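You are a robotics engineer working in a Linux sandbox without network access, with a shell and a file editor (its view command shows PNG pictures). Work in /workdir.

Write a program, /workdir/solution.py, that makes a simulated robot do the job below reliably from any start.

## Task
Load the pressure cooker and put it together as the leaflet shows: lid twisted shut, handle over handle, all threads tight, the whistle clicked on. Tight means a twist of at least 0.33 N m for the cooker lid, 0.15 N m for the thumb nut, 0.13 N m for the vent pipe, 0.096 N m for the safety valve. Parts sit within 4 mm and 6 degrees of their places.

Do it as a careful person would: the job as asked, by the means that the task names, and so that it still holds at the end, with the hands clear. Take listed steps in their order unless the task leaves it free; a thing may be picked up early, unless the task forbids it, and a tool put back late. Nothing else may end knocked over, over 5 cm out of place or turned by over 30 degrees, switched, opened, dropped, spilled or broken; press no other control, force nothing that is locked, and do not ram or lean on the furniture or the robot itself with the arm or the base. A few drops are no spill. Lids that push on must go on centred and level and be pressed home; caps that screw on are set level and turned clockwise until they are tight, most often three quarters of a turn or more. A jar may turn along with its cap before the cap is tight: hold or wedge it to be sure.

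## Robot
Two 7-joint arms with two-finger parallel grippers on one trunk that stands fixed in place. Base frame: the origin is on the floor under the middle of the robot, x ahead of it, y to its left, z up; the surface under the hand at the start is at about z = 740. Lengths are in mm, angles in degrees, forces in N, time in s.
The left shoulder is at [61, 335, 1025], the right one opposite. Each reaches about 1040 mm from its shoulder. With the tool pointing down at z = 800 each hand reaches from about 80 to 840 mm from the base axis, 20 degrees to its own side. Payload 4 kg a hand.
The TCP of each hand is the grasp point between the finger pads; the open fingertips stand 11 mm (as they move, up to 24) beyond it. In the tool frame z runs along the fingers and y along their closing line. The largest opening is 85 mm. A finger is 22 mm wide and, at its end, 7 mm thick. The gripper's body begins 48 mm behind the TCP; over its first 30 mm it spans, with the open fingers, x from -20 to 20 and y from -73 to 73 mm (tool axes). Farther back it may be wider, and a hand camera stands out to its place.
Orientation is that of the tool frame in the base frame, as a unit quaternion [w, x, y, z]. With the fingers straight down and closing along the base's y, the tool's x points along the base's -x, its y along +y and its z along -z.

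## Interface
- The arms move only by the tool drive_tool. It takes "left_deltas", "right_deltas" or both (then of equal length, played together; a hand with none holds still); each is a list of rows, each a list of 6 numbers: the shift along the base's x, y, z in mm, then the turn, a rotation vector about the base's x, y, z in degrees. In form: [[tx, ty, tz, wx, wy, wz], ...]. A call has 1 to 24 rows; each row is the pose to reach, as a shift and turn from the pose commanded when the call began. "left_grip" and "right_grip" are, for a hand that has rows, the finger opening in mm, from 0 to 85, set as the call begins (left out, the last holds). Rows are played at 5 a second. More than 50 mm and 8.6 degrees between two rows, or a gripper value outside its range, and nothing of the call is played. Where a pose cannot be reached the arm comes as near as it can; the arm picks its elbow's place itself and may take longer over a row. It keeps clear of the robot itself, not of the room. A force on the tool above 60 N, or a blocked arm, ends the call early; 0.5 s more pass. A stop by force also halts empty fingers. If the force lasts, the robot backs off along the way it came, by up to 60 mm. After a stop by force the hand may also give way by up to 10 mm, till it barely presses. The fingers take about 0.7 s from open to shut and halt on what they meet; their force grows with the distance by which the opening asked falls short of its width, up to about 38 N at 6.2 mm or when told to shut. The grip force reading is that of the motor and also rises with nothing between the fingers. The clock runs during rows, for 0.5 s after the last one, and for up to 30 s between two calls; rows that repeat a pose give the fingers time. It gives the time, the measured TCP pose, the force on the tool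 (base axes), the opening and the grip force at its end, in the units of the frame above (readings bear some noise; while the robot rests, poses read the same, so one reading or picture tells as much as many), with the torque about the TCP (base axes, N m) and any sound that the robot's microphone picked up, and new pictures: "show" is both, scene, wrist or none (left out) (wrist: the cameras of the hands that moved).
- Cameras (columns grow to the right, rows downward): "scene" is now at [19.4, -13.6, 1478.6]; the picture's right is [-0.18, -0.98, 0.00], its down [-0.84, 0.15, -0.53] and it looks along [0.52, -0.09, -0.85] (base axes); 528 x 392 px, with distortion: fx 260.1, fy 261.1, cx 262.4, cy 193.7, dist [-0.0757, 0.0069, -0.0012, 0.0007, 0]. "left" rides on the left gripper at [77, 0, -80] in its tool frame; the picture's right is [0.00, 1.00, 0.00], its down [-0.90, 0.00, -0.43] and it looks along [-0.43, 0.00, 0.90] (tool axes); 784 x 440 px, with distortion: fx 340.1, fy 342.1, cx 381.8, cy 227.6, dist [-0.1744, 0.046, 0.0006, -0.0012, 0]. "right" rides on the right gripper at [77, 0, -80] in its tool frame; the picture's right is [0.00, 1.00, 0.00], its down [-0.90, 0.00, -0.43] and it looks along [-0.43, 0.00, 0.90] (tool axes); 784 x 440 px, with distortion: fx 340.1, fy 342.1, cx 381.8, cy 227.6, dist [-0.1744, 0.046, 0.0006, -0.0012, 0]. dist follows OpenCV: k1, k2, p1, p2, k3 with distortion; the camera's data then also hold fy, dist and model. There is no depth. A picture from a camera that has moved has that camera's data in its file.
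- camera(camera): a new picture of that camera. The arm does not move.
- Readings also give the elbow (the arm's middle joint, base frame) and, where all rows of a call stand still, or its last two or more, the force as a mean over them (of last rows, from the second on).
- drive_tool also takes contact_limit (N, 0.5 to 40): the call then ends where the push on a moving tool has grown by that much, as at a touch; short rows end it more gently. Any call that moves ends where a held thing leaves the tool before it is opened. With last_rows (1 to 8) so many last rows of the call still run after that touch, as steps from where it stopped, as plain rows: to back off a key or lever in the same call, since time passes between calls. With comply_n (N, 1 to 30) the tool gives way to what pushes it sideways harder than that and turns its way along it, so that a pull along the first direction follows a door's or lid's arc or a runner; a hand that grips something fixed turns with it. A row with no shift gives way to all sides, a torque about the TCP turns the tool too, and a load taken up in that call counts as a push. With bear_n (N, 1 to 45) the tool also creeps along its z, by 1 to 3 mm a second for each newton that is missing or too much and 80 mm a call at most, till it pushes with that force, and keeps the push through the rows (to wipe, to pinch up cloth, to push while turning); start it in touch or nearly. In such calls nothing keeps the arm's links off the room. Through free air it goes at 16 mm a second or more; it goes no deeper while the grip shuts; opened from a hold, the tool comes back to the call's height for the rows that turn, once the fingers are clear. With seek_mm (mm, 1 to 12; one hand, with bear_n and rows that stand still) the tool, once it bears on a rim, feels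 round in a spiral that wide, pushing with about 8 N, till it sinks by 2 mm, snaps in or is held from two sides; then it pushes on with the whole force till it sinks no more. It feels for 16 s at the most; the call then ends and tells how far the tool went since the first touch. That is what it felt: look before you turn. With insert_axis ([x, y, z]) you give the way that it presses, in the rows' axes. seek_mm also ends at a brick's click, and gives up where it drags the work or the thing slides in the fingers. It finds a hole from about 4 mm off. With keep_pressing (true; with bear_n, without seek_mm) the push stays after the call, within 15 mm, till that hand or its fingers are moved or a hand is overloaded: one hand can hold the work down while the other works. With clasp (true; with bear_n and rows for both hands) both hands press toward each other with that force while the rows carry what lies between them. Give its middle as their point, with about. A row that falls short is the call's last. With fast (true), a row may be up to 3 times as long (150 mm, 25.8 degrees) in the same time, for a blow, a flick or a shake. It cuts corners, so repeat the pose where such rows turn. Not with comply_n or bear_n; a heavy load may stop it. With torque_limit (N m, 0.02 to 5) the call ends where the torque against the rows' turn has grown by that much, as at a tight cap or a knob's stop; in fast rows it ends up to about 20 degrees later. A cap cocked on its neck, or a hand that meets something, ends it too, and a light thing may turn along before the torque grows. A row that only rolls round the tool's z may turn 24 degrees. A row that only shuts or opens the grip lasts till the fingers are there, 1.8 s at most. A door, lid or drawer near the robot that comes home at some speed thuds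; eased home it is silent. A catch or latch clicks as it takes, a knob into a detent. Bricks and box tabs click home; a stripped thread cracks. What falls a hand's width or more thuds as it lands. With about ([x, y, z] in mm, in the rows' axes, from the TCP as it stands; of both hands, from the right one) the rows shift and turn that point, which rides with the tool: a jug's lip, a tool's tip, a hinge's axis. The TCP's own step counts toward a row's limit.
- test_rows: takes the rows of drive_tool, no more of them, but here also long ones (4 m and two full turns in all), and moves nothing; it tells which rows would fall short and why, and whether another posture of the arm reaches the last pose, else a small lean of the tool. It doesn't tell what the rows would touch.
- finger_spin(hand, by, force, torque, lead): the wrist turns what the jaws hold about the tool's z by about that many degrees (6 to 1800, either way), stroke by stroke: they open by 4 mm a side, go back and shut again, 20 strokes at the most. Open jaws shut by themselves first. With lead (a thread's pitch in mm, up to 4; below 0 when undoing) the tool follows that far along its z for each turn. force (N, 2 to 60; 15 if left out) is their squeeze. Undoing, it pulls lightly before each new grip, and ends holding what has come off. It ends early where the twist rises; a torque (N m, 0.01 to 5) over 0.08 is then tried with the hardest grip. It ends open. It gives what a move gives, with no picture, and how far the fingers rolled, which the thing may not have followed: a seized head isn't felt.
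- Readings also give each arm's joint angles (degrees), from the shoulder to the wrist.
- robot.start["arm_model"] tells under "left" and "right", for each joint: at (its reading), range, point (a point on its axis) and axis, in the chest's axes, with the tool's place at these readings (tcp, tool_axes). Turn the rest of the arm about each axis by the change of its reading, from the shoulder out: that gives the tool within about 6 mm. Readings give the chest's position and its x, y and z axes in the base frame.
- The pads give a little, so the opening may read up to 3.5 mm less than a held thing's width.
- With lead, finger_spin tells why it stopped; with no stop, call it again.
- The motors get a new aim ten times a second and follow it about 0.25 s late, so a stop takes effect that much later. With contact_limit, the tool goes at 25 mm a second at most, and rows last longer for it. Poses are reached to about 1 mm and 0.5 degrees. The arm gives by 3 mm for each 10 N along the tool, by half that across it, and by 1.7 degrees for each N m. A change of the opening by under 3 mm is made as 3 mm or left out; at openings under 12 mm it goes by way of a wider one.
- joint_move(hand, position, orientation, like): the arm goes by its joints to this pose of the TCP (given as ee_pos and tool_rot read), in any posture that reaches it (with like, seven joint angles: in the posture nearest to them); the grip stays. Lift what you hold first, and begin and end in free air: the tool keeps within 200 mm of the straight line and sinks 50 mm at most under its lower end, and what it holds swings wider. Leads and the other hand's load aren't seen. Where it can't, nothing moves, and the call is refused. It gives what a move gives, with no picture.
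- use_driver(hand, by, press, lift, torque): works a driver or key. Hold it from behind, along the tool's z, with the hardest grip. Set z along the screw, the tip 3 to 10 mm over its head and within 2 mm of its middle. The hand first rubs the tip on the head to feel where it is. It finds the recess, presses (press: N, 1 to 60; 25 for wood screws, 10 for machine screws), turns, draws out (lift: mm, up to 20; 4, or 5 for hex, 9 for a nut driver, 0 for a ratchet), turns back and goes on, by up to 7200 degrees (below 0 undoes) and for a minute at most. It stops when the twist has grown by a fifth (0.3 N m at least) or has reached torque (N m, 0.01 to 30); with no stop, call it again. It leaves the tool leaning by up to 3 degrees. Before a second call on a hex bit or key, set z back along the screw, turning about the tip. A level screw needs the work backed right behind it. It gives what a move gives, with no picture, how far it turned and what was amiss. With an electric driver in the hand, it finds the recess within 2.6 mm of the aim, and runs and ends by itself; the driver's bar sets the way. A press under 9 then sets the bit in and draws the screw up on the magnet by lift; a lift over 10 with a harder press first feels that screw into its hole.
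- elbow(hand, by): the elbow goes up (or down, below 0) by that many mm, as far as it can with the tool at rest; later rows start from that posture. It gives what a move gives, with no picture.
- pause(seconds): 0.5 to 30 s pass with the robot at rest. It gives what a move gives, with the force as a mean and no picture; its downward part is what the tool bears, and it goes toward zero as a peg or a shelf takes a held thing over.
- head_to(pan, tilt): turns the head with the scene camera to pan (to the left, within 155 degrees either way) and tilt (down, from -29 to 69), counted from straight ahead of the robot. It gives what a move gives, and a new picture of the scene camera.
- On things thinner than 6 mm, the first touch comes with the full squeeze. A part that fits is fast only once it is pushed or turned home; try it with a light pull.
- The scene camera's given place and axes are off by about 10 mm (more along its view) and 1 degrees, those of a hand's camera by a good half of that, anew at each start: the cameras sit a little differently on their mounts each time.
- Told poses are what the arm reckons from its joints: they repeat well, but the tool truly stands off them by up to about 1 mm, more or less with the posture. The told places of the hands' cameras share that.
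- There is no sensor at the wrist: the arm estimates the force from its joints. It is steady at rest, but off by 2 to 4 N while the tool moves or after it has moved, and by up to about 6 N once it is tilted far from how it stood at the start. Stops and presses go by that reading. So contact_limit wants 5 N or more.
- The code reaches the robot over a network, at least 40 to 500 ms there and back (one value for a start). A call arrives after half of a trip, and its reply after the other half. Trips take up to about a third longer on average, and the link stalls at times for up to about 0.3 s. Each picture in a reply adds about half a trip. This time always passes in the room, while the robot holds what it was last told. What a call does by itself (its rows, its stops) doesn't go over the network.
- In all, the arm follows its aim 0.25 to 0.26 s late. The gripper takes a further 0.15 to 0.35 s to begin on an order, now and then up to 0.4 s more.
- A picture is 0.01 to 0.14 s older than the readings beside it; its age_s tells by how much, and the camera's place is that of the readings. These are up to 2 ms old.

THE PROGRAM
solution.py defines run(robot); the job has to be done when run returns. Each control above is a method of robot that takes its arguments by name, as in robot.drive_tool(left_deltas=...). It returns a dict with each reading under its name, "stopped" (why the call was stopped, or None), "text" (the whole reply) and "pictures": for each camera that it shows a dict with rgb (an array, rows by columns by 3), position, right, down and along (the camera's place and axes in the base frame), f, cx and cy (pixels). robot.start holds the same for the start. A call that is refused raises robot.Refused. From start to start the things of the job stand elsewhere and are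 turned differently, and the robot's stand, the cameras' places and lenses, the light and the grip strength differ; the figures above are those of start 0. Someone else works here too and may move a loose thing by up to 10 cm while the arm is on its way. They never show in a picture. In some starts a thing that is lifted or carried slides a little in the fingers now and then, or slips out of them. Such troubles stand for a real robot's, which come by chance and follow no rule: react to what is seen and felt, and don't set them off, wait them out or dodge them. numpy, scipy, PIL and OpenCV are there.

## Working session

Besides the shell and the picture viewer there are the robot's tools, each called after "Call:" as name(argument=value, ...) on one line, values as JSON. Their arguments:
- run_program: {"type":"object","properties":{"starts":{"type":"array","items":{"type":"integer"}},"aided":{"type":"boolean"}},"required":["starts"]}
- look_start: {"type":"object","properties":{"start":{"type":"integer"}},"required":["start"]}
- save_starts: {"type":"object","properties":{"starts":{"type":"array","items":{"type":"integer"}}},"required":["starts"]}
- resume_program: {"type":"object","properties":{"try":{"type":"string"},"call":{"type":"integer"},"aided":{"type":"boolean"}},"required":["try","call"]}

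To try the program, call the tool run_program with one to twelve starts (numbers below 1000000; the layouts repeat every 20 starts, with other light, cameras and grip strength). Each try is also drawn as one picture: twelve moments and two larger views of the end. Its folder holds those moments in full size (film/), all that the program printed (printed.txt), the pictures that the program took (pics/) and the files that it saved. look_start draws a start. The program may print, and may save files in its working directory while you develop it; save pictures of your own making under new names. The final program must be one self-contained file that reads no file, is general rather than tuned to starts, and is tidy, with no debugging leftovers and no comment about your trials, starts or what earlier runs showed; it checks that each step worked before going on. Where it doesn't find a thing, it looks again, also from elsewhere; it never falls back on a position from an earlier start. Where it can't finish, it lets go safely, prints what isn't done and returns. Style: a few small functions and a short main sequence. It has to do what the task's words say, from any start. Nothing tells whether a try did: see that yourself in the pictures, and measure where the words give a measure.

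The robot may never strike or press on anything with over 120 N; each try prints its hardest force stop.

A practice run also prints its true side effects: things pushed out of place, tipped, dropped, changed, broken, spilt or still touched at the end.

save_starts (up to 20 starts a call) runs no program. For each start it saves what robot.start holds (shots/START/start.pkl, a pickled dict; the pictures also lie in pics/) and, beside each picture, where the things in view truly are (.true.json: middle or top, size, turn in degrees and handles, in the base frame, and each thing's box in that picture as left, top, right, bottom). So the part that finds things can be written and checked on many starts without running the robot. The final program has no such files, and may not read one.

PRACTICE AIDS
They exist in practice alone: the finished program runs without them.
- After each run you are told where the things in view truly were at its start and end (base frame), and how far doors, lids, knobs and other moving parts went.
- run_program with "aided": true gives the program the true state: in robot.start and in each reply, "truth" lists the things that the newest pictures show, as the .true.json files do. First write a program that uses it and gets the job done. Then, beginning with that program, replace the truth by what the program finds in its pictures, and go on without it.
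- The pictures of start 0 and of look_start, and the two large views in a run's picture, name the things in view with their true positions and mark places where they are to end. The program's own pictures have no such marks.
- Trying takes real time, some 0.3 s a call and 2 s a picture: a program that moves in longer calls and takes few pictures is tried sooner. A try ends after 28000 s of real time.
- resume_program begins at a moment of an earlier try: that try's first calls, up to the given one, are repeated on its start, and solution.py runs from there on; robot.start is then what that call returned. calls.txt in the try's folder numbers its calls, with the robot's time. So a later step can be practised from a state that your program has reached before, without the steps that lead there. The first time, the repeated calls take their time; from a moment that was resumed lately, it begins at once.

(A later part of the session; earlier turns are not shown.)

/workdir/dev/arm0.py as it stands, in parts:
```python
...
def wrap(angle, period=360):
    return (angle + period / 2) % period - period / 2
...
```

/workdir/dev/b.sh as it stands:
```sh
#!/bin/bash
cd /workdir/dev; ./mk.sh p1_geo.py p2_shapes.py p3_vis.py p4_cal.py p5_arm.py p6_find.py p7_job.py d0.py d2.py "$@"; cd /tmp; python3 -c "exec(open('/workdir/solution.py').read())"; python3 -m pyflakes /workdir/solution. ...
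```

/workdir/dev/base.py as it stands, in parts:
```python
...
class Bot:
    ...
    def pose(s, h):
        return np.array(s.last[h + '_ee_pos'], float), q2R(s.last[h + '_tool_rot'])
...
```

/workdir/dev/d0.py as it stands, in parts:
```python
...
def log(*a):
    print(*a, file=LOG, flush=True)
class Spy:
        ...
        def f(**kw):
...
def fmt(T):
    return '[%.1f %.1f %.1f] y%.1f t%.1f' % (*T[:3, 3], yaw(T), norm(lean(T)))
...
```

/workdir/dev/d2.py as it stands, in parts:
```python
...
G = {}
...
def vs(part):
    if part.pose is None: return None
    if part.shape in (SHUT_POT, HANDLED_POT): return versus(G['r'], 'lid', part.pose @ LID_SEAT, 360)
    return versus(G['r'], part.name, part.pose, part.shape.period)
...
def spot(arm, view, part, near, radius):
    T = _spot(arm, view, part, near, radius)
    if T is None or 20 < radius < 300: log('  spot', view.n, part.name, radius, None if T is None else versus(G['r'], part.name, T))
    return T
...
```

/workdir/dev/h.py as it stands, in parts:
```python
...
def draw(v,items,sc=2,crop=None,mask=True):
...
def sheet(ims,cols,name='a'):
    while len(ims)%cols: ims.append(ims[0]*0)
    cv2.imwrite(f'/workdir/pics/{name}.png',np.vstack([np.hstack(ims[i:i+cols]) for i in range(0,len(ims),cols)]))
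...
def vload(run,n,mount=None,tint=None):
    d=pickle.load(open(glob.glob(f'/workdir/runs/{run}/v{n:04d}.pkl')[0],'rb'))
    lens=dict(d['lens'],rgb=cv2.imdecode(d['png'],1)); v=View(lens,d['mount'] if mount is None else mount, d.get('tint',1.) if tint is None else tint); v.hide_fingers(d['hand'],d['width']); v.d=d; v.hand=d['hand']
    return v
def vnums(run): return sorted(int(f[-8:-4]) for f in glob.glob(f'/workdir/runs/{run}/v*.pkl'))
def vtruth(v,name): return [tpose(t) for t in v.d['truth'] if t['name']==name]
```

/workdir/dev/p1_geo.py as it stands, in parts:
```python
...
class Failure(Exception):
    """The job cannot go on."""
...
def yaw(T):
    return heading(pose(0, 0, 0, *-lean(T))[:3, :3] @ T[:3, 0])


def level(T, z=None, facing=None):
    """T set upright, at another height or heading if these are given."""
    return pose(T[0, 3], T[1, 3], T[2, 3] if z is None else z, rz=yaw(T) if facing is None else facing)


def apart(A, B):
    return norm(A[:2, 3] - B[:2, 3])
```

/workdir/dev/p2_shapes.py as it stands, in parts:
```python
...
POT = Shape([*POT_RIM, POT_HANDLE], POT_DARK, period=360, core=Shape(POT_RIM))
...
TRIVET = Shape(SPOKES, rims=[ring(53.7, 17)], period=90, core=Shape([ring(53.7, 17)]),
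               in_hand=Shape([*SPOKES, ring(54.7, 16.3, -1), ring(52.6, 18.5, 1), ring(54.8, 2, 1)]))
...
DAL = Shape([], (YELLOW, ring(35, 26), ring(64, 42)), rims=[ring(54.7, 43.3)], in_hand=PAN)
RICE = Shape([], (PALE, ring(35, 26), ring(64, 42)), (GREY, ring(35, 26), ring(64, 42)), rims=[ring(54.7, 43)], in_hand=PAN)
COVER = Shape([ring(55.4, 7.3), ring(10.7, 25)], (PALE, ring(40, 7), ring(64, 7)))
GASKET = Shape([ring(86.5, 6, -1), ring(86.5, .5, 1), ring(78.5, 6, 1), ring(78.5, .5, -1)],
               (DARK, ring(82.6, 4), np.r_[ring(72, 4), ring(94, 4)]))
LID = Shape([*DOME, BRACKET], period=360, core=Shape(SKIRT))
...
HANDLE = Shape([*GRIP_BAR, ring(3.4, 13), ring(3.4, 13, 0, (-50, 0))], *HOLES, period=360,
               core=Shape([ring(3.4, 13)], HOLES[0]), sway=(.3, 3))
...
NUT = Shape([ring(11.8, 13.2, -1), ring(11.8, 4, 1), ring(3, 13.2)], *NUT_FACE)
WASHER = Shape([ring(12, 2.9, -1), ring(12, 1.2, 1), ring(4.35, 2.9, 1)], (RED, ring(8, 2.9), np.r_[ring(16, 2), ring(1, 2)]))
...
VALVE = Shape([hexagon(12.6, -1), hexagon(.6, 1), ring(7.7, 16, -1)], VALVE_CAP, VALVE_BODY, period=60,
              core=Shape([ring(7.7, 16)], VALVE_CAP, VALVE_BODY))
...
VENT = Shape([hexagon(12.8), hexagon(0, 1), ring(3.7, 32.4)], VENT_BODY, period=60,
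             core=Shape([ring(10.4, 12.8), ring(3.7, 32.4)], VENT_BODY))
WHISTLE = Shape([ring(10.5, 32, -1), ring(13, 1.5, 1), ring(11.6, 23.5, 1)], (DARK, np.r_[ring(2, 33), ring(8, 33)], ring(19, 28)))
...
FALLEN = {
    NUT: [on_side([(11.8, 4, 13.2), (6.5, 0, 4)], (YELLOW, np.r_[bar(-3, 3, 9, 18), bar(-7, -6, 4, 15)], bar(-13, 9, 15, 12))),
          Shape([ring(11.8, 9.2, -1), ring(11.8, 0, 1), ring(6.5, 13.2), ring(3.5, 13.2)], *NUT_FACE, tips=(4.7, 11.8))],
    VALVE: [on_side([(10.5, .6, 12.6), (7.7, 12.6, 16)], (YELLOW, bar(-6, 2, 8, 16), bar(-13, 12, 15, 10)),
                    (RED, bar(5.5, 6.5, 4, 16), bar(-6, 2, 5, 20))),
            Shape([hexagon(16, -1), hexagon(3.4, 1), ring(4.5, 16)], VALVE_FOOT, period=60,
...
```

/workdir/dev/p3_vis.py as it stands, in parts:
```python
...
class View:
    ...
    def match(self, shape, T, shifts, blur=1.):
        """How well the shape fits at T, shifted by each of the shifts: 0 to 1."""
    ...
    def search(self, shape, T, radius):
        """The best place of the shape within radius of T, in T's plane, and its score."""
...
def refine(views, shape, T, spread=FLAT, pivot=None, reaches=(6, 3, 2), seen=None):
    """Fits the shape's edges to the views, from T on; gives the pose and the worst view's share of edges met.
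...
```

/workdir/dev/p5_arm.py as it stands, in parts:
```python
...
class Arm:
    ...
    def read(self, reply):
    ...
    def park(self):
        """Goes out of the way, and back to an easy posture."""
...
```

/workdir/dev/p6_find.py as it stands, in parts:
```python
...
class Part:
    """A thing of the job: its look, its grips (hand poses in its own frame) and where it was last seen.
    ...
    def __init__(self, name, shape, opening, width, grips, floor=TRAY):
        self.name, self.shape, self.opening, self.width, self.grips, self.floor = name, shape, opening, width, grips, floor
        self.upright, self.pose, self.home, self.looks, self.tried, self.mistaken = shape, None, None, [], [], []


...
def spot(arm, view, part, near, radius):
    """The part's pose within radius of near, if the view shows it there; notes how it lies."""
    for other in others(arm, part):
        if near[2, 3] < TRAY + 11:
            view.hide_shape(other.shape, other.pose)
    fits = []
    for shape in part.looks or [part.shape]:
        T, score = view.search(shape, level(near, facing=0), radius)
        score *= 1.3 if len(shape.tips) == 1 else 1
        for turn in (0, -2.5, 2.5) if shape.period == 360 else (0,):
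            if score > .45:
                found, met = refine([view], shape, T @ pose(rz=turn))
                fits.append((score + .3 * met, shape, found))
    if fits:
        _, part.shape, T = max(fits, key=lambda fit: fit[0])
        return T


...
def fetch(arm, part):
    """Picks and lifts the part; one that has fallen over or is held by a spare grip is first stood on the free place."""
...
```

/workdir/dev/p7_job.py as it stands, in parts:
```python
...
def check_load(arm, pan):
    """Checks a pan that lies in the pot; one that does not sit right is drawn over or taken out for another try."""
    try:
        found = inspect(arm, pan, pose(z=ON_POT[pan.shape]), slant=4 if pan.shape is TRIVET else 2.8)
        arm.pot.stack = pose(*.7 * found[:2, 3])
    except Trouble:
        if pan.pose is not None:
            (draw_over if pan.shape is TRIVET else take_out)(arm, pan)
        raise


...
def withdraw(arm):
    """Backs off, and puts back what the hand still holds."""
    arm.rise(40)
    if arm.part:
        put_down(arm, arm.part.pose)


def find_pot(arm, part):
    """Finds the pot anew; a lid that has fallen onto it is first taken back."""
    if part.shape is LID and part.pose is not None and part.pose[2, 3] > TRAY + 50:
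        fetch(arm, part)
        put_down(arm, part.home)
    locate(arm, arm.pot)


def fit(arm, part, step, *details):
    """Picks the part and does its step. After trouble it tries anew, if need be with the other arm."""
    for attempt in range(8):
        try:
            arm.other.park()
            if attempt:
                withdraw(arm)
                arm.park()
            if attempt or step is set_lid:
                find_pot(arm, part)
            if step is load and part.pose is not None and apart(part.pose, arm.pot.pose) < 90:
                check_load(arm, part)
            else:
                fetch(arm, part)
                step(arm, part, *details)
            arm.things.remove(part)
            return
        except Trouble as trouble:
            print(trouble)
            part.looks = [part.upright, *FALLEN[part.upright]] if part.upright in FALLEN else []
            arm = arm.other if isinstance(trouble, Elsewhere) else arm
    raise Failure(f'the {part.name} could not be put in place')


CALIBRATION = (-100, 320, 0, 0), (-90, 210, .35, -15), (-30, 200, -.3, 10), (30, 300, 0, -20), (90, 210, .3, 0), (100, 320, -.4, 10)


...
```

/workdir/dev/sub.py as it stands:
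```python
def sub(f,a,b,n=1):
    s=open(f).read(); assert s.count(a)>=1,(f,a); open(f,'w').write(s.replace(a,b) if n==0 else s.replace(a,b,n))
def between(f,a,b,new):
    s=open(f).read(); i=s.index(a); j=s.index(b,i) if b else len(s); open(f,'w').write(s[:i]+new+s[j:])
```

```bash
cd /workdir/runs; sed -n '/== rice/,/== cover/p' 065_start340/dev.txt | cut -c1-170; sed -n '/== dal/,/== cover/p' 065_start354/dev.txt | cut -c1-170
```

```text
== rice pan #104 t198
  measure [106, 108] [354.5 -460.7 744.0] y-0.0 t0.0 err [-0.5  0.3 -0. ] met 0.85 0.92
  picked #113 w 4.1 held [-0.0 53.5 -54.0] y-165.0 t0.0 yaw 165 j7 -9
inject 7.151962649254637 328.13133057951023
  #116 held [-0.1 52.9 -54.6] y-164.8 t0.8 | [402.2 -139.1 909.0] y50.4 t1.0 err [-0.8 -0.1 -0. ] tt1
  track [116] [410.8 -89.9 740.0] y1.6 t0.0 err [-0.7 -0.1  0. ] -0.4 met 0.97
  #118 held [-0.7 52.7 -54.9] y-164.6 t0.3 | [418.5 -91.7 879.8] y50.5 t0.9 err [ 0.5  0.3 -0.2] tt1
  track [116, 118] [410.9 -89.9 740.0] y1.6 t0.0 err [-0.7 -0.   0. ] -0.4 met 0.97 0.98
  lower #125 True [417.8 -93.1 797.7] y50.5 t1.4 [0.3 1.8 0.3]
  track [130] [410.8 -89.9 740.0] y1.8 t0.0 err [-0.7 -0.1  0. ] -0.2 met 0.99
  track [132] [410.6 -89.9 740.0] y1.8 t0.0 err [-0.9 -0.1  0. ] -0.2 met 0.99
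  track [134] [410.9 -89.9 740.0] y1.8 t0.0 err [-0.7  0.   0. ] -0.2 met 0.99
  !inspect #134: the rice pan does not sit right
  take_out #134 [ 7.2 -2.6 56.5] [418.1 -92.5 796.6] y1.8 t6.2 err [ 1.1  0.5 -0.4] tt8
  #140 held [-4.4 52.7 -56.7] y0.5 t5.4 | [414.4 -86.0 887.8] y-145.5 t5.5 err [ 1.4  2.  -0.2] tt6
  done 4.3 [-4.4 52.7 -56.7] y0.5 t5.4
  locate 151 [410.7 -90.0 740.0] y1.8 t0.0 err [-0.8 -0.1  0. ] -0.2 met 1.00
  measure [153, 155] [355.1 -460.8 744.0] y-0.0 t0.0 err [ 0.1  1.2 -0. ] met 0.94 0.94
  picked #159 w 4.1 held [-0.0 53.5 -54.0] y-165.0 t0.0 yaw 165 j7 -6
  #162 held [-0.2 52.9 -55.2] y-164.8 t0.3 | [395.2 -136.1 908.9] y50.3 t0.3 err [-0.8 -0.1 -1.1] tt1
  track [162] [411.0 -89.9 740.0] y1.7 t0.0 err [-0.5 -0.   0. ] -0.3 met 0.98
  #164 held [-0.3 52.8 -54.8] y-164.9 t0.2 | [412.1 -89.1 881.1] y50.3 t0.5 err [ 0.1 -0.1 -0.9] tt1
  track [162, 164] [411.0 -89.9 740.0] y1.6 t0.0 err [-0.5 -0.1  0. ] -0.4 met 0.98 0.99
  lower #171 True [411.7 -88.4 797.0] y50.2 t1.9 [ 0.2  1.6 -1.5]
  track [176] [410.6 -89.8 740.0] y1.8 t0.0 err [-0.9  0.   0. ] -0.2 met 0.99
  track [178] [410.5 -89.8 740.0] y1.8 t0.0 err [-1.1  0.1  0. ] -0.2 met 0.99
  track [180] [410.8 -89.9 740.0] y1.8 t0.0 err [-0.8 -0.1  0. ] -0.2 met 0.99
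  !inspect #180: the rice pan does not sit right
  take_out #180 [ 1.1  3.  54.3] [411.9 -86.9 794.4] y1.8 t4.5 err [-0.1  2.1 -2.6] tt4
  #186 held [1.1 -53.6 -53.8] y-0.1 t2.0 | [409.3 -90.4 891.4] y-144.7 t2.2 err [-0.7  0.6 -0.6] tt1
  done 4.1 [1.1 -53.6 -53.8] y-0.1 t2.0
  locate 197 [410.7 -89.8 740.0] y1.8 t0.0 err [-0.9  0.1  0. ] -0.2 met 1.00
  measure [199, 201] [354.6 -459.8 744.0] y-0.0 t0.0 err [-0.4  0.2 -0. ] met 0.90 0.89
  picked #204 w 3.6 held [-0.0 53.5 -54.5] y-165.0 t0.0 yaw 165 j7 -6
  #207 held [0.9 53.2 -55.2] y-165.3 t0.5 | [395.5 -136.2 909.3] y49.9 t0.3 err [-0.5 -0.2 -0.7] tt1
  track [207] [410.9 -89.9 740.0] y1.6 t0.0 err [-0.7  0.   0. ] -0.4 met 0.98
  #209 held [0.4 52.9 -55.4] y-165.2 t0.3 | [412.0 -88.4 879.7] y50.0 t0.4 err [-0.  -0.4 -1.3] tt1
  track [207, 209] [410.9 -89.9 740.0] y1.6 t0.0 err [-0.6 -0.   0. ] -0.4 met 0.98 0.99
  lower #216 True [411.1 -87.6 796.9] y50.0 t1.9 [ 0.8  0.9 -4.3]
  track [221] [410.7 -90.1 740.0] y1.8 t0.0 err [-0.9 -0.2  0. ] -0.2 met 0.99
  track [223] [410.5 -89.7 740.0] y1.8 t0.0 err [-1.1  0.2  0. ] -0.2 met 0.99
  track [225] [410.6 -89.8 740.0] y1.8 t0.0 err [-0.9  0.   0. ] -0.2 met 0.99
  !inspect #225: the rice pan does not sit right
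  take_out #225 [ 1.   2.3 54.9] [411.7 -87.5 794.9] y1.8 t3.5 err [-0.3  1.5 -2.1] tt3
  #231 held [0.8 -53.5 -53.6] y-0.1 t1.7 | [410.0 -90.9 891.7] y-144.8 t1.6 err [-1.   0.1 -0.3] tt1
  done 3.6 [0.8 -53.5 -53.6] y-0.1 t1.7
  locate 242 [410.4 -89.7 740.0] y1.8 t0.0 err [-1.1  0.1  0. ] -0.2 met 1.00
  measure [244, 246] [354.0 -459.5 744.0] y-0.0 t0.0 err [ 0.   0.5 -0. ] met 0.97 0.90
  picked #251 w 4.1 held [-0.0 53.5 -53.9] y-165.0 t0.0 yaw 165 j7 -5
  #254 held [1.7 52.6 -54.7] y-165.7 t1.2 | [393.5 -136.3 909.1] y49.1 t1.4 err [-0.5  0.7 -0.9] tt1
  track [254] [410.6 -89.5 740.0] y1.7 t0.0 err [-0.9  0.4  0. ] -0.3 met 0.98
  #256 held [1.6 52.6 -54.1] y-165.8 t0.8 | [411.3 -88.7 880.3] y49.3 t0.4 err [-0.7  0.3 -0.7] tt1
  track [254, 256] [410.6 -89.6 740.0] y1.5 t0.0 err [-1.   0.2  0. ] -0.5 met 0.98 0.95
  lower #263 True [410.5 -88.5 796.4] y49.3 t2.2 [ 2.4  0.2 -2.7]
  track [268] [410.6 -89.6 740.0] y1.6 t0.0 err [-0.9  0.3  0. ] -0.4 met 0.99
  inspect [-0.1 0.7 -1.0] y0.0 t1.4 | [410.5 -88.9 793.0] y1.6 t1.4 err [-1.5  1.1 -1. ]
== cover #268 t483
== dal pan #71 t128
  measure [73, 75] [697.8 -150.0 744.0] y0.0 t0.0 err [-0.2 -1.   0. ] met 1.00 0.98
  picked #80 w 4.5 held [0.0 53.5 -54.7] y165.0 t0.0 yaw -165 j7 -11
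inject 8.460662570644276 13.583662936419977
  #83 held [0.7 53.2 -54.6] y164.7 t0.5 | [542.9 51.3 910.3] y26.1 t0.5 err [-0.1 -0.7  0.3] tt1
  track [83] [561.5 104.0 740.0] y178.9 t0.0 err [-0.  -1.2  0. ] -170.1 met 0.69
  #85 held [0.2 53.1 -54.7] y164.9 t0.4 | [554.0 101.4 879.6] y26.2 t0.1 err [ 1.  -0.6  0.6] tt1
  track [83, 85] [561.6 104.0 740.0] y178.5 t0.0 err [ 0.1 -1.2  0. ] -170.5 met 0.67 0.90
  lower #92 False [554.8 101.0 767.7] y26.4 t13.6 [-2.1  1.2  2.5]
  track [100] [561.2 104.3 740.0] y178.9 t0.0 err [-0.2 -0.9  0. ] -170.1 met 0.82
  track [102] [560.8 104.3 740.0] y179.0 t0.0 err [-0.7 -0.9  0. ] -170.0 met 0.81
  inspect [2.9 1.6 1.9] y0.0 t1.4 | [557.9 102.8 757.9] y179.0 t1.4 err [-0.1 -1.2 -1.1] tt4
== rice pan #102 t169
  measure [104, 106] [541.1 -277.9 744.0] y0.0 t0.0 err [-0.9  0.1  0. ] met 1.00 0.60
  picked #111 w 4.5 held [-0.0 53.5 -54.8] y165.0 t0.0 yaw -165 j7 -7
inject 6.433015148349897 62.747373609128225
  #114 held [0.2 53.1 -55.2] y164.9 t0.5 | [545.4 49.2 909.5] y26.4 t0.6 err [ 0.4 -0.8 -0.5] tt1
  track [114] [561.0 104.2 740.0] y179.2 t0.0 err [-0.5 -1.1  0. ] -169.8 met 0.67
  #116 held [0.2 53.2 -55.0] y164.8 t0.5 | [556.2 97.6 880.4] y26.2 t0.6 err [ 0.2 -1.4  0.4] tt1
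  track [114, 116] [561.1 104.2 740.0] y179.2 t0.0 err [-0.4 -1.   0. ] -169.8 met 0.68 0.85
  lower #123 True [555.4 98.8 800.4] y26.4 t1.7 [ 0.8 -1.1  0.7]
  track [128] [561.2 104.2 740.0] y179.2 t0.0 err [-0.3 -1.   0. ] -169.8 met 0.81
  track [130] [560.6 104.1 740.0] y179.5 t0.0 err [-0.9 -1.1  0. ] -169.5 met 0.82
  track [132] [561.6 104.1 740.0] y179.2 t0.0 err [ 0.2 -1.1  0. ] -169.8 met 0.79
  !inspect #132: the rice pan does not sit right
  take_out #132 [-6.1 -7.5 58.6] [555.5 96.6 798.7] y179.2 t9.6 err [-1.5 -3.4 -0.3] tt10
  #138 held [6.4 53.7 -55.2] y-0.4 t8.2 | [556.7 99.4 890.1] y-139.5 t7.9 err [-2.3 -3.6  0.1] tt8
  done 4.5 [6.4 53.7 -55.2] y-0.4 t8.2
  locate 149 [561.1 104.1 740.0] y-10.8 t0.0 err [-0.4 -1.1  0. ] 0.2 met 0.95
  measure [151, 153] [541.1 -279.8 744.0] y-0.0 t0.0 err [-0.9 -0.8 -0. ] met 1.00 0.83
  picked #158 w 3.8 held [-0.0 53.5 -53.9] y165.0 t0.0 yaw -165 j7 -5
  #161 held [0.4 53.1 -54.3] y165.0 t0.8 | [553.2 56.9 909.2] y26.3 t0.5 err [ 0.2 -1.1  0.2] tt1
  track [161] [561.2 104.3 740.0] y-10.9 t0.0 err [-0.3 -0.9  0. ] 0.1 met 0.89
  #163 held [0.2 53.2 -54.1] y165.0 t0.6 | [564.0 105.4 879.9] y26.1 t0.3 err [ 1.  -1.6  0.9]
  track [161, 163] [561.3 104.1 740.0] y-11.1 t0.0 err [-0.2 -1.1  0. ] -0.1 met 0.83 0.83
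  lower #170 False [563.1 104.6 795.4] y26.1 t1.7 [0.  0.2 3.1]
  track [175] [560.6 104.3 740.0] y-10.9 t0.0 err [ 0.1 -1.   0. ] 0.1 met 0.96
  inspect [1.6 -0.3 -1.3] y-0.0 t0.8 | [562.1 103.7 792.8] y-10.9 t0.8 err [-0.9 -1.3 -1.2]
== cover #175 t276
```

```bash
cd /workdir/runs; sed -n '1,/== dal/p' 065_start354/dev.txt | cut -c1-170; grep -h "locate" 0[56]*/dev.txt | awk '{for(i=1;i<=NF;i++) if($i=="met") {e=$(i-1); if (e>3||e<-3) print}}' | head -20; grep -l -E "locate.* -?1[0-9][0-9]\.[0-9] met" 0[3-6]*/dev.txt; cat /tmp/mo3.py; cat ../dev/off.py | head -40
```

```text
cal left [ 1.  -5.2 -8.9] [-0.93, 0.07, 0.81] [613.5 99.8 740.0] y-11.0 t0.0 err [-1.  -0.4  0. ] -0.0
  locate 22 [613.6 100.2 740.0] y-10.9 t0.0 err [-0.9 -0.   0. ] 0.1 met 0.97
  measure [22, 24] [613.6 100.1 740.0] y-11.0 t0.0 err [-0.9 -0.2 -0. ] 0.0 met 0.97 0.96
  picked #27 w 12.2 held [0.0 -81.0 -141.4] y-96.8 t0.0 yaw 86 j7 58
  locate 32 [560.3 105.3 740.0] y-10.7 t0.0 err [-1.2  0.1 -0. ] 0.3 met 0.98
cal right [  4.3   3.3 -11.2] [-0.28, -0.14, 0.63] [561.1 104.0 740.0] y-10.7 t0.0 err [-0.4 -1.2  0. ] 0.3
== trivet #50 t92
  measure [52, 54] [538.4 -120.4 744.0] y-0.9 t0.0 err [-0.6 -0.4  0. ] 0.1 met 1.00 0.99
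  picked #59 w 3.5 held [0.0 53.5 -29.8] y-135.0 t0.0 yaw 134 j7 -64
inject drop 8.948769005650778 249.76298637583662
  #62 drive_tool: heard: thud
  locate 69 [561.4 104.0 740.0] y-178.8 t0.0 err [-0.1 -1.2  0. ] -167.8 met 0.77
  track [71] [561.2 103.9 740.0] y-179.3 t0.0 err [-0.3 -1.3  0. ] -168.3 met 0.82
  inspect [-0.0 1.3 0.3] y-2.7 t1.3 | [561.3 102.6 744.3] y178.0 t1.3 err [ 0.3 -1.4  0.3] -1.0
== dal pan #71 t128
  locate 234 [541.0 122.0 740.0] y-179.5 t0.0 err [-0.5 -1.2  0. ] -168.5 met 0.81
  locate 262 [541.0 121.7 740.1] y176.7 t0.0 err [-0.5 -1.5  0.1] -172.3 met 0.84
  locate 71 [560.9 103.5 740.0] y-178.8 t0.0 err [-0.5 -1.7  0. ] -167.8 met 0.82
  locate 139 [560.5 103.9 740.0] y177.8 t0.0 err [-0.  -1.3  0. ] -171.2 met 0.79
  locate 165 [560.4 103.2 740.0] y179.7 t0.0 err [ 0.1 -1.1  0. ] -170.3 met 0.81
  locate 69 [561.4 104.0 740.0] y-178.8 t0.0 err [-0.1 -1.2  0. ] -167.8 met 0.77
063_start354/dev.txt
064_start354/dev.txt
065_start354/dev.txt
import cv2, numpy as np, sys
d = sys.argv[1]; fs = sys.argv[2:]
import glob
ims = []
for f in fs:
    p = glob.glob(f'/workdir/runs/{d}/pics/{int(f):03d}_*.png')[0]
    im = cv2.resize(cv2.imread(p), (523, 293), interpolation=cv2.INTER_AREA)
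    cv2.putText(im, f, (4, 18), 0, .6, (0, 255, 255), 2); ims.append(im)
while len(ims) % 3: ims.append(0 * ims[0])
cv2.imwrite('/tmp/mo3.png', np.vstack([np.hstack(ims[i:i + 3]) for i in range(0, len(ims), 3)]))
exec(open('/workdir/dev/h.py').read())
import json
def pic(run, n):
    f = glob.glob(f'/workdir/runs/{run}/pics/{n:03d}_*.png')[0]
    d = json.load(open(f[:-3] + 'json')); d['rgb'] = cv2.imread(f)[..., ::-1].copy(); return d
_d = pickle.load(open('/workdir/runs/061_start1013/v0077.pkl', 'rb'))
_v = vload('061_start1013', 77); CAM = inv(_d['hand']) @ _v.told
def oview(run, n, mount=np.eye(4), tint=1., width=85):
    v = View(pic(run, n), mount, tint); v.hand = v.told @ inv(CAM); v.hide_fingers(v.hand, width); return v
def fmt(T): return '[%.1f %.1f %.1f] y%.1f t%.1f' % (*T[:3, 3], yaw(T), norm(lean(T)))
```

```bash
cd /workdir/dev; ls ../runs/065_start354/pics | tr '\n' ' ' | cut -c1-600; cat h.py; cat d0.py | head -60
```

```text
000_left.json 000_left.png 000_right.json 000_right.png 000_scene.json 000_scene.png 005_scene.json 005_scene.png 007_left.json 007_left.png 010_left.json 010_left.png 012_left.json 012_left.png 015_left.json 015_left.png 017_left.json 017_left.png 019_left.json 019_left.png 022_left.json 022_left.png 025_left.json 025_left.png 028_left.json 028_left.png 030_left.json 030_left.png 040_left.json 040_left.png 043_scene.json 043_scene.png 045_right.json 045_right.png 048_right.json 048_right.png 050_right.json 050_right.png 053_right.json 053_right.png 055_right.json 055_right.png 057_right.json 
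import pickle,time,sys,os
for f in ('p1_geo','p2_shapes','p3_vis','p4_cal','p5_arm','p6_find'): exec(open(f'/workdir/dev/{f}.py').read())
np.set_printoptions(precision=1, suppress=True, linewidth=200)
SH={'pressure cooker':POT,'ring trivet':TRIVET,'dal pan':DAL,'rice pan':RICE,'pan cover':COVER,'gasket':GASKET,'cooker lid':LID,'lid handle':HANDLE,'thumb nut':NUT,'fibre washer':WASHER,'safety valve':VALVE,'vent pipe':VENT,'whistle weight':WHISTLE}
def tpose(t):
    n=t['name']; a=t['yaw']+90; z=t['foot_top_z'][0]
    if n=='lid handle': z=t['centre'][2]-6
    return pose(*t['centre'][:2],z,rz=a)@pose({'pressure cooker':-53.5,'cooker lid':-18,'lid handle':-12}.get(n,0))
def oldmount(h,s):
    f=f'/workdir/dev/mount_{h}{s}.pkl'
    return pose(*pickle.load(open(f,'rb'))) if os.path.exists(f) else None
def load(f,mount):
    p,t=pickle.load(open('/workdir/runs/'+f+'.pkl','rb'))
    v=View(p,mount); P,R=p['tcp']; H=np.eye(4); H[:3,:3]=R@FLIP; H[:3,3]=P; v.hand=H; v.hide_fingers(H,p['width'])
    return v,t
def draw(v,items,sc=2,crop=None,mask=True):
    im=v.lens['rgb'][...,::-1].copy()
    if mask: im[(cv2.morphologyEx(v.free,cv2.MORPH_GRADIENT,np.ones((2,2),np.uint8))>0)]=(255,0,255)
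    im=cv2.resize(im,None,fx=sc,fy=sc,interpolation=cv2.INTER_CUBIC)
    for sh,T in items:
        pts=v.trace(sh,T,2)[0]
        for p in (v.project(apply(T,pts))+.5)*sc-.5: cv2.circle(im,tuple(np.round(p*16).astype(int)),14,(0,255,0),-1,cv2.LINE_AA,4)
    if crop is not None:
        c=(v.project(crop[0])*sc).astype(np.float32); im=cv2.getRectSubPix(im,crop[1],tuple(c))
    return im
def sheet(ims,cols,name='a'):
    while len(ims)%cols: ims.append(ims[0]*0)
    cv2.imwrite(f'/workdir/pics/{name}.png',np.vstack([np.hstack(ims[i:i+cols]) for i in range(0,len(ims),cols)]))
import glob
def vload(run,n,mount=None,tint=None):
    d=pickle.load(open(glob.glob(f'/workdir/runs/{run}/v{n:04d}.pkl')[0],'rb'))
    lens=dict(d['lens'],rgb=cv2.imdecode(d['png'],1)); v=View(lens,d['mount'] if mount is None else mount, d.get('tint',1.) if tint is None else tint); v.hide_fingers(d['hand'],d['width']); v.d=d; v.hand=d['hand']
    return v
def vnums(run): return sorted(int(f[-8:-4]) for f in glob.glob(f'/workdir/runs/{run}/v*.pkl'))
def vtruth(v,name): return [tpose(t) for t in v.d['truth'] if t['name']==name]

import pickle
np.set_printoptions(precision=1, suppress=True, linewidth=200)
STD = ('clock', 'left_', 'right_', 'chest', 'head', 'left joints', 'right joints', 'taken', 'fingers rolled', 'strokes')
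LOG = open('dev.txt', 'w')
def log(*a):
    print(*a, file=LOG, flush=True)
class Spy:
    def __init__(s, robot):
        s._r, s.start, s.Refused, s.n, s.truth, s.clock = robot, robot.start, robot.Refused, 0, [], 0
        s.log = open('log.txt', 'w')
    def __getattr__(s, name):
        def f(**kw):
            try: r = getattr(s._r, name)(**kw)
            except s.Refused as e:
                log('  REFUSED', name, e); raise
            s.n += 1; s.last = r; s.clock = r.get('clock', s.clock)
            if r.get('pictures'): s.truth = r.get('truth') or []
            s.log.write(f'#{s.n} {name} { {k: (np.round(v[-1], 1).tolist(), len(v)) if "deltas" in k else v for k, v in kw.items()} }\n{r["text"]}\n'); s.log.flush()
            extra = [l for l in r['text'].split('\n') if l and not l.startswith(STD) and not ('changed by as much' in l and 'hand on' not in l)]
            if extra and not ("contact" in extra[0] or "push" in extra[0] or name == "finger_spin"): log(f'  #{s.n} {name}:', ' | '.join(extra).replace('the commanded pose now lies on the row\'s line, as far along as the tool got', '').replace('the commanded pose is now the measured one', '')[:200])
            return r
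        return f
def tpose(t):
    n = t['name']; z = t['foot_top_z'][0]
    if t['tilt'] and n not in ('pressure cooker', 'cooker lid'): z = t['centre'][2] - t['size'][2] / 2 + .5
    return pose(*t['centre'][:2], z, rz=t['yaw'] + 90) @ pose({'pressure cooker': -53.5, 'cooker lid': -18, 'lid handle': -12}.get(n, 0))
def fmt(T):
    return '[%.1f %.1f %.1f] y%.1f t%.1f' % (*T[:3, 3], yaw(T), norm(lean(T)))
def versus(robot, name, T, period=0):
    ts = [t for t in robot.truth if t['name'] == name]
    if not ts: return fmt(T)
    t = min(ts, key=lambda t: norm((tpose(t) - T)[:3, 3])); P = tpose(t)
    return fmt(T) + ' err %s' % (T - P)[:3, 3] + (' %.1f' % wrap(yaw(T) - yaw(P), period) if period else '') + (' tt%d' % t['tilt'] if t['tilt'] else '')
_look = Arm.look
def look(self, place=None, **options):
    before = self.held
    view = _look(self, place, **options)
    view.n = self.robot.n
    lens = {k: v for k, v in view.lens.items() if k != 'rgb'}
    part = self.part and self.part.name
    pickle.dump(dict(lens=lens, png=cv2.imencode('.png', view.lens['rgb'])[1], hand=self.pose, width=self.width, mount=self.mount, tint=self.tint, arm=self.name,
                     part=part, before=before, held=self.held, truth=self.robot.truth), open('v%04d.pkl' % view.n, 'wb'))
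    if part: log(f'  #{view.n} held', fmt(self.held), '|', versus(self.robot, part, self.pose @ self.held, self.part.shape.period))
    return view
Arm.look = look
```

```bash
cd /workdir/dev; cat > /tmp/t.py <<'E'
exec(open('/workdir/dev/h.py').read())
v = vload('065_start354', 69); T = vtruth(v, 'pressure cooker')[0]
F, s = v.search(POT, level(T, facing=0), 15)
print(yaw(T), yaw(F), s, [ (round(a), round(float(v.match(POT, level(F, facing=a), np.zeros((1,3)), 1.5)[0]), 2)) for a in (yaw(T), yaw(F))])
sheet([draw(v, [(POT, T)], 1), draw(v, [(POT, F)], 1)], 2)
E
python3 /tmp/t.py
```

```text
-11.0 -9.053596236732574 0.9724459910227543 [(-11, 0.78), (-9, 0.97)]
```

View /workdir/pics/a.png

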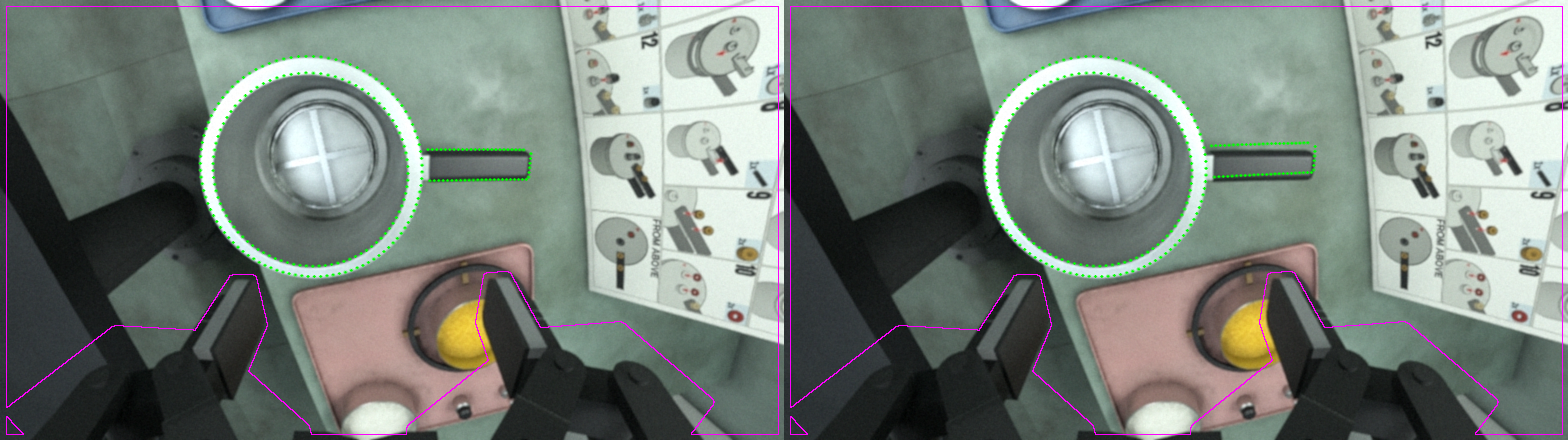

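```bash
cd /workdir/dev; cat > /tmp/t.py <<'E'
exec(open('/workdir/dev/h.py').read())
run='065_start354'
print([(n, vload(run,n).d['arm'], vload(run,n).hand[:3,3].round()) for n in vnums(run) if n<70 and vload(run,n).hand[2,3]>1040])
class A: pass
def replay(n, names, potT, things):
    v = vload(run, n)
    arm = A(); arm.pot = Part('pot', POT, 0,0,[]); arm.pot.pose = potT; arm.things = things
    for name, sh, fl in names:
        p = Part(name, sh, 0,0,[], fl); things.append(p)
        p.pose = spot(arm, v, p, level(v.hand, fl) @ pose(60), 340)
        print(name, None if p.pose is None else p.pose[:3,3])
    return v
import sys
things=[]
L=[('cover',COVER,744),('lid',LID,744),('w',WASHER,752),('w',WASHER,752),('n',NUT,744),('n',NUT,744),('valve',VALVE,744),('handle',HANDLE,752)]
R=[('dal',DAL,744),('gasket',GASKET,752),('rice',RICE,744),('trivet',TRIVET,744),('whistle',WHISTLE,744),('vent',VENT,744)]
v1=replay(18, L, pose(613.5,99.8,740,rz=-11), things)
v2=replay(48, R, pose(561.1,104,740,rz=-10.7), things)
sheet([draw(v1, [(p.shape,p.pose) for p in things[:8] if p.pose is not None], 1), draw(v2, [(p.shape,p.pose) for p in things[8:] if p.pose is not None], 1)], 2)
E
python3 /tmp/t.py
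```

```text
[(6, 'left', array([ 575.,   82., 1090.])), (12, 'left', array([ 529.,   93., 1063.])), (16, 'left', array([ 688.,  127., 1076.])), (18, 'left', array([ 614.,  290., 1120.])), (20, 'left', array([ 577.,  321., 1120.])), (36, 'right', array([ 514.,  100., 1089.])), (42, 'right', array([ 484.,   86., 1064.])), (46, 'right', array([ 466.,   -6., 1063.])), (48, 'right', array([ 562.,  -86., 1120.])), (50, 'right', array([ 618., -122., 1120.]))]
cover [542.8 322.1 744. ]
lid [699.2 450.5 744. ]
w [514.3 473.6 752. ]
w [515.6 525.8 752. ]
n [567.2 469.7 744. ]
n [568.4 522.  744. ]
valve [524.8 405.5 744. ]
handle [683.7 280.5 752. ]
dal [ 697.8 -150.3  744. ]
gasket [ 697.8 -150.3  752. ]
rice [ 541.6 -281.8  744. ]
trivet [ 538.  -120.8  744. ]
whistle [ 671.3 -308.7  744. ]
vent [ 746.6 -310.2  744. ]
```

```bash
cd /workdir/dev; cat >> /tmp/t.py <<'E'
v = vload(run, 69)
arm = A(); arm.pot = Part('pot', POT, 0,0,[],740); arm.pot.pose = pose(561.1,104,740,rz=-10.7); arm.things = things
things[11].pose = pose(558,96,744)
T = spot(arm, v, arm.pot, arm.pot.pose, 15); print(yaw(T))
F, s = v.search(POT, level(arm.pot.pose, facing=0), 15); print(yaw(F), s, F[:3,3])
print([(a, round(float(v.match(POT, level(F, facing=a), np.zeros((1,3)), 1.5)[0]), 2)) for a in (-13,-11,-9,-7,180)])
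sheet([draw(v, [(POT, T)], 1)], 1)
E
python3 /tmp/t.py | tail -3
```

```text
176.37820179995998
178.22356554749 0.9701286406369556 [561.1 104.  740. ]
[(-13, 0.96), (-11, 0.78), (-9, 0.97), (-7, 0.51), (180, 0.95)]
```

View /workdir/pics/a.png

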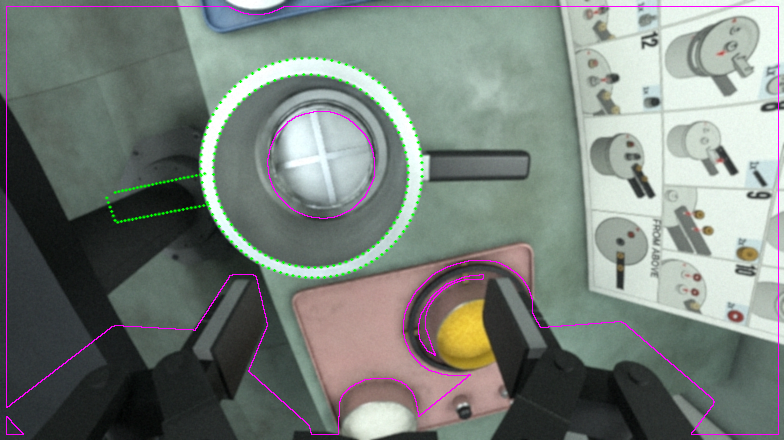

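```bash
cd /workdir/dev; cat > z15.py <<'E'
from sub import *
sub('p6_find.py', """        for turn in (0, -2.5, 2.5) if shape.period == 360 else (0,):
            if score > .45:
                found, met = refine([view], shape, T @ pose(rz=turn))
                fits.append((score + .3 * met, shape, found))
""", """        turns = [0, -2.5, 2.5] if shape.period == 360 else [0]
        if part is arm.pot:
            turns.append(wrap(yaw(near) - yaw(T)))
        for turn in turns if score > .45 else ():
            found, met = refine([view], shape, T @ pose(rz=turn))
            fits.append((score + .3 * met, shape, found))
""")
sub('p6_find.py', """        self.upright, self.pose, self.home, self.looks, self.tried, self.mistaken = shape, None, None, [], [], []
""", """        self.upright, self.pose, self.home, self.troubles = shape, None, None, 0
        self.looks, self.tried, self.mistaken = [], [], []
""")
sub('p7_job.py', "slant=4 if pan.shape is TRIVET else 2.8)", "slant=4 if pan.shape is TRIVET or pan.troubles > 3 else 2.8)")
between('p7_job.py', "def fit(arm, part", "CALIBRATION =", '''def fit(arm, part, step, *details):
    """Picks the part and does its step. After trouble it tries anew, if need be with the other arm."""
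    while part.troubles < 8:
        try:
            arm.other.park()
            if part.troubles:
                withdraw(arm)
                arm.park()
            if part.troubles or step is set_lid:
                find_pot(arm, part)
            if step is load and part.pose is not None and apart(part.pose, arm.pot.pose) < 90:
                check_load(arm, part)
            else:
                fetch(arm, part)
                step(arm, part, *details)
            arm.things.remove(part)
            return
        except Trouble as trouble:
            print(trouble)
            part.troubles += 1
            part.looks = [part.upright, *FALLEN[part.upright]] if part.upright in FALLEN else []
            arm = arm.other if isinstance(trouble, Elsewhere) else arm
    raise Failure(f'the {part.name} could not be put in place')


''')
E
PYTHONPATH=. python3 z15.py; python3 /tmp/t.py | tail -3
cat > prac_off2.py <<'E'

_fit2, _load, _check = fit, load, check_load
RNG = {}
def load(arm, pan, *a):
    rng = RNG.setdefault('r', np.random.default_rng(int(np.asarray(arm.robot.start['pictures']['scene']['rgb']).sum())))
    if pan.name in RNG or pan.shape is not DAL: return _load(arm, pan, *a)
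    RNG[pan.name] = 1
    ang, d = rng.uniform(0, 2 * np.pi), rng.uniform(8, 13)
    log('inject', d, np.degrees(ang))
    RNG['stack'] = arm.pot.stack
    arm.pot.stack = pose(d * np.cos(ang), d * np.sin(ang)) @ arm.pot.stack
    try: _load(arm, pan, *a)
    finally:
        if 'stack' in RNG: arm.pot.stack = RNG.pop('stack')
def check_load(arm, pan):
    if 'stack' in RNG: arm.pot.stack = RNG.pop('stack')
    _check(arm, pan)
for _n in ('draw_over', 'take_out'):
    def _w(arm, pan, f=globals()[_n], n=_n):
        log('  %s #%d' % (n, G['r'].n), (pan.pose - arm.pot.pose)[:3, 3], vs(pan)); f(arm, pan); log('  done', arm.width, arm.held is not None and fmt(arm.held))
    globals()[_n] = _w
def fit(arm, part, *a):
    if part.name == 'cover': raise Failure('practice ends here')
    _fit2(arm, part, *a)
E
./b.sh prac_off2.py
```

```text
-10.78429916277932
178.22356554749 0.9701286406369556 [561.1 104.  740. ]
[(-13, 0.96), (-11, 0.78), (-9, 0.97), (-7, 0.51), (180, 0.95)]
```

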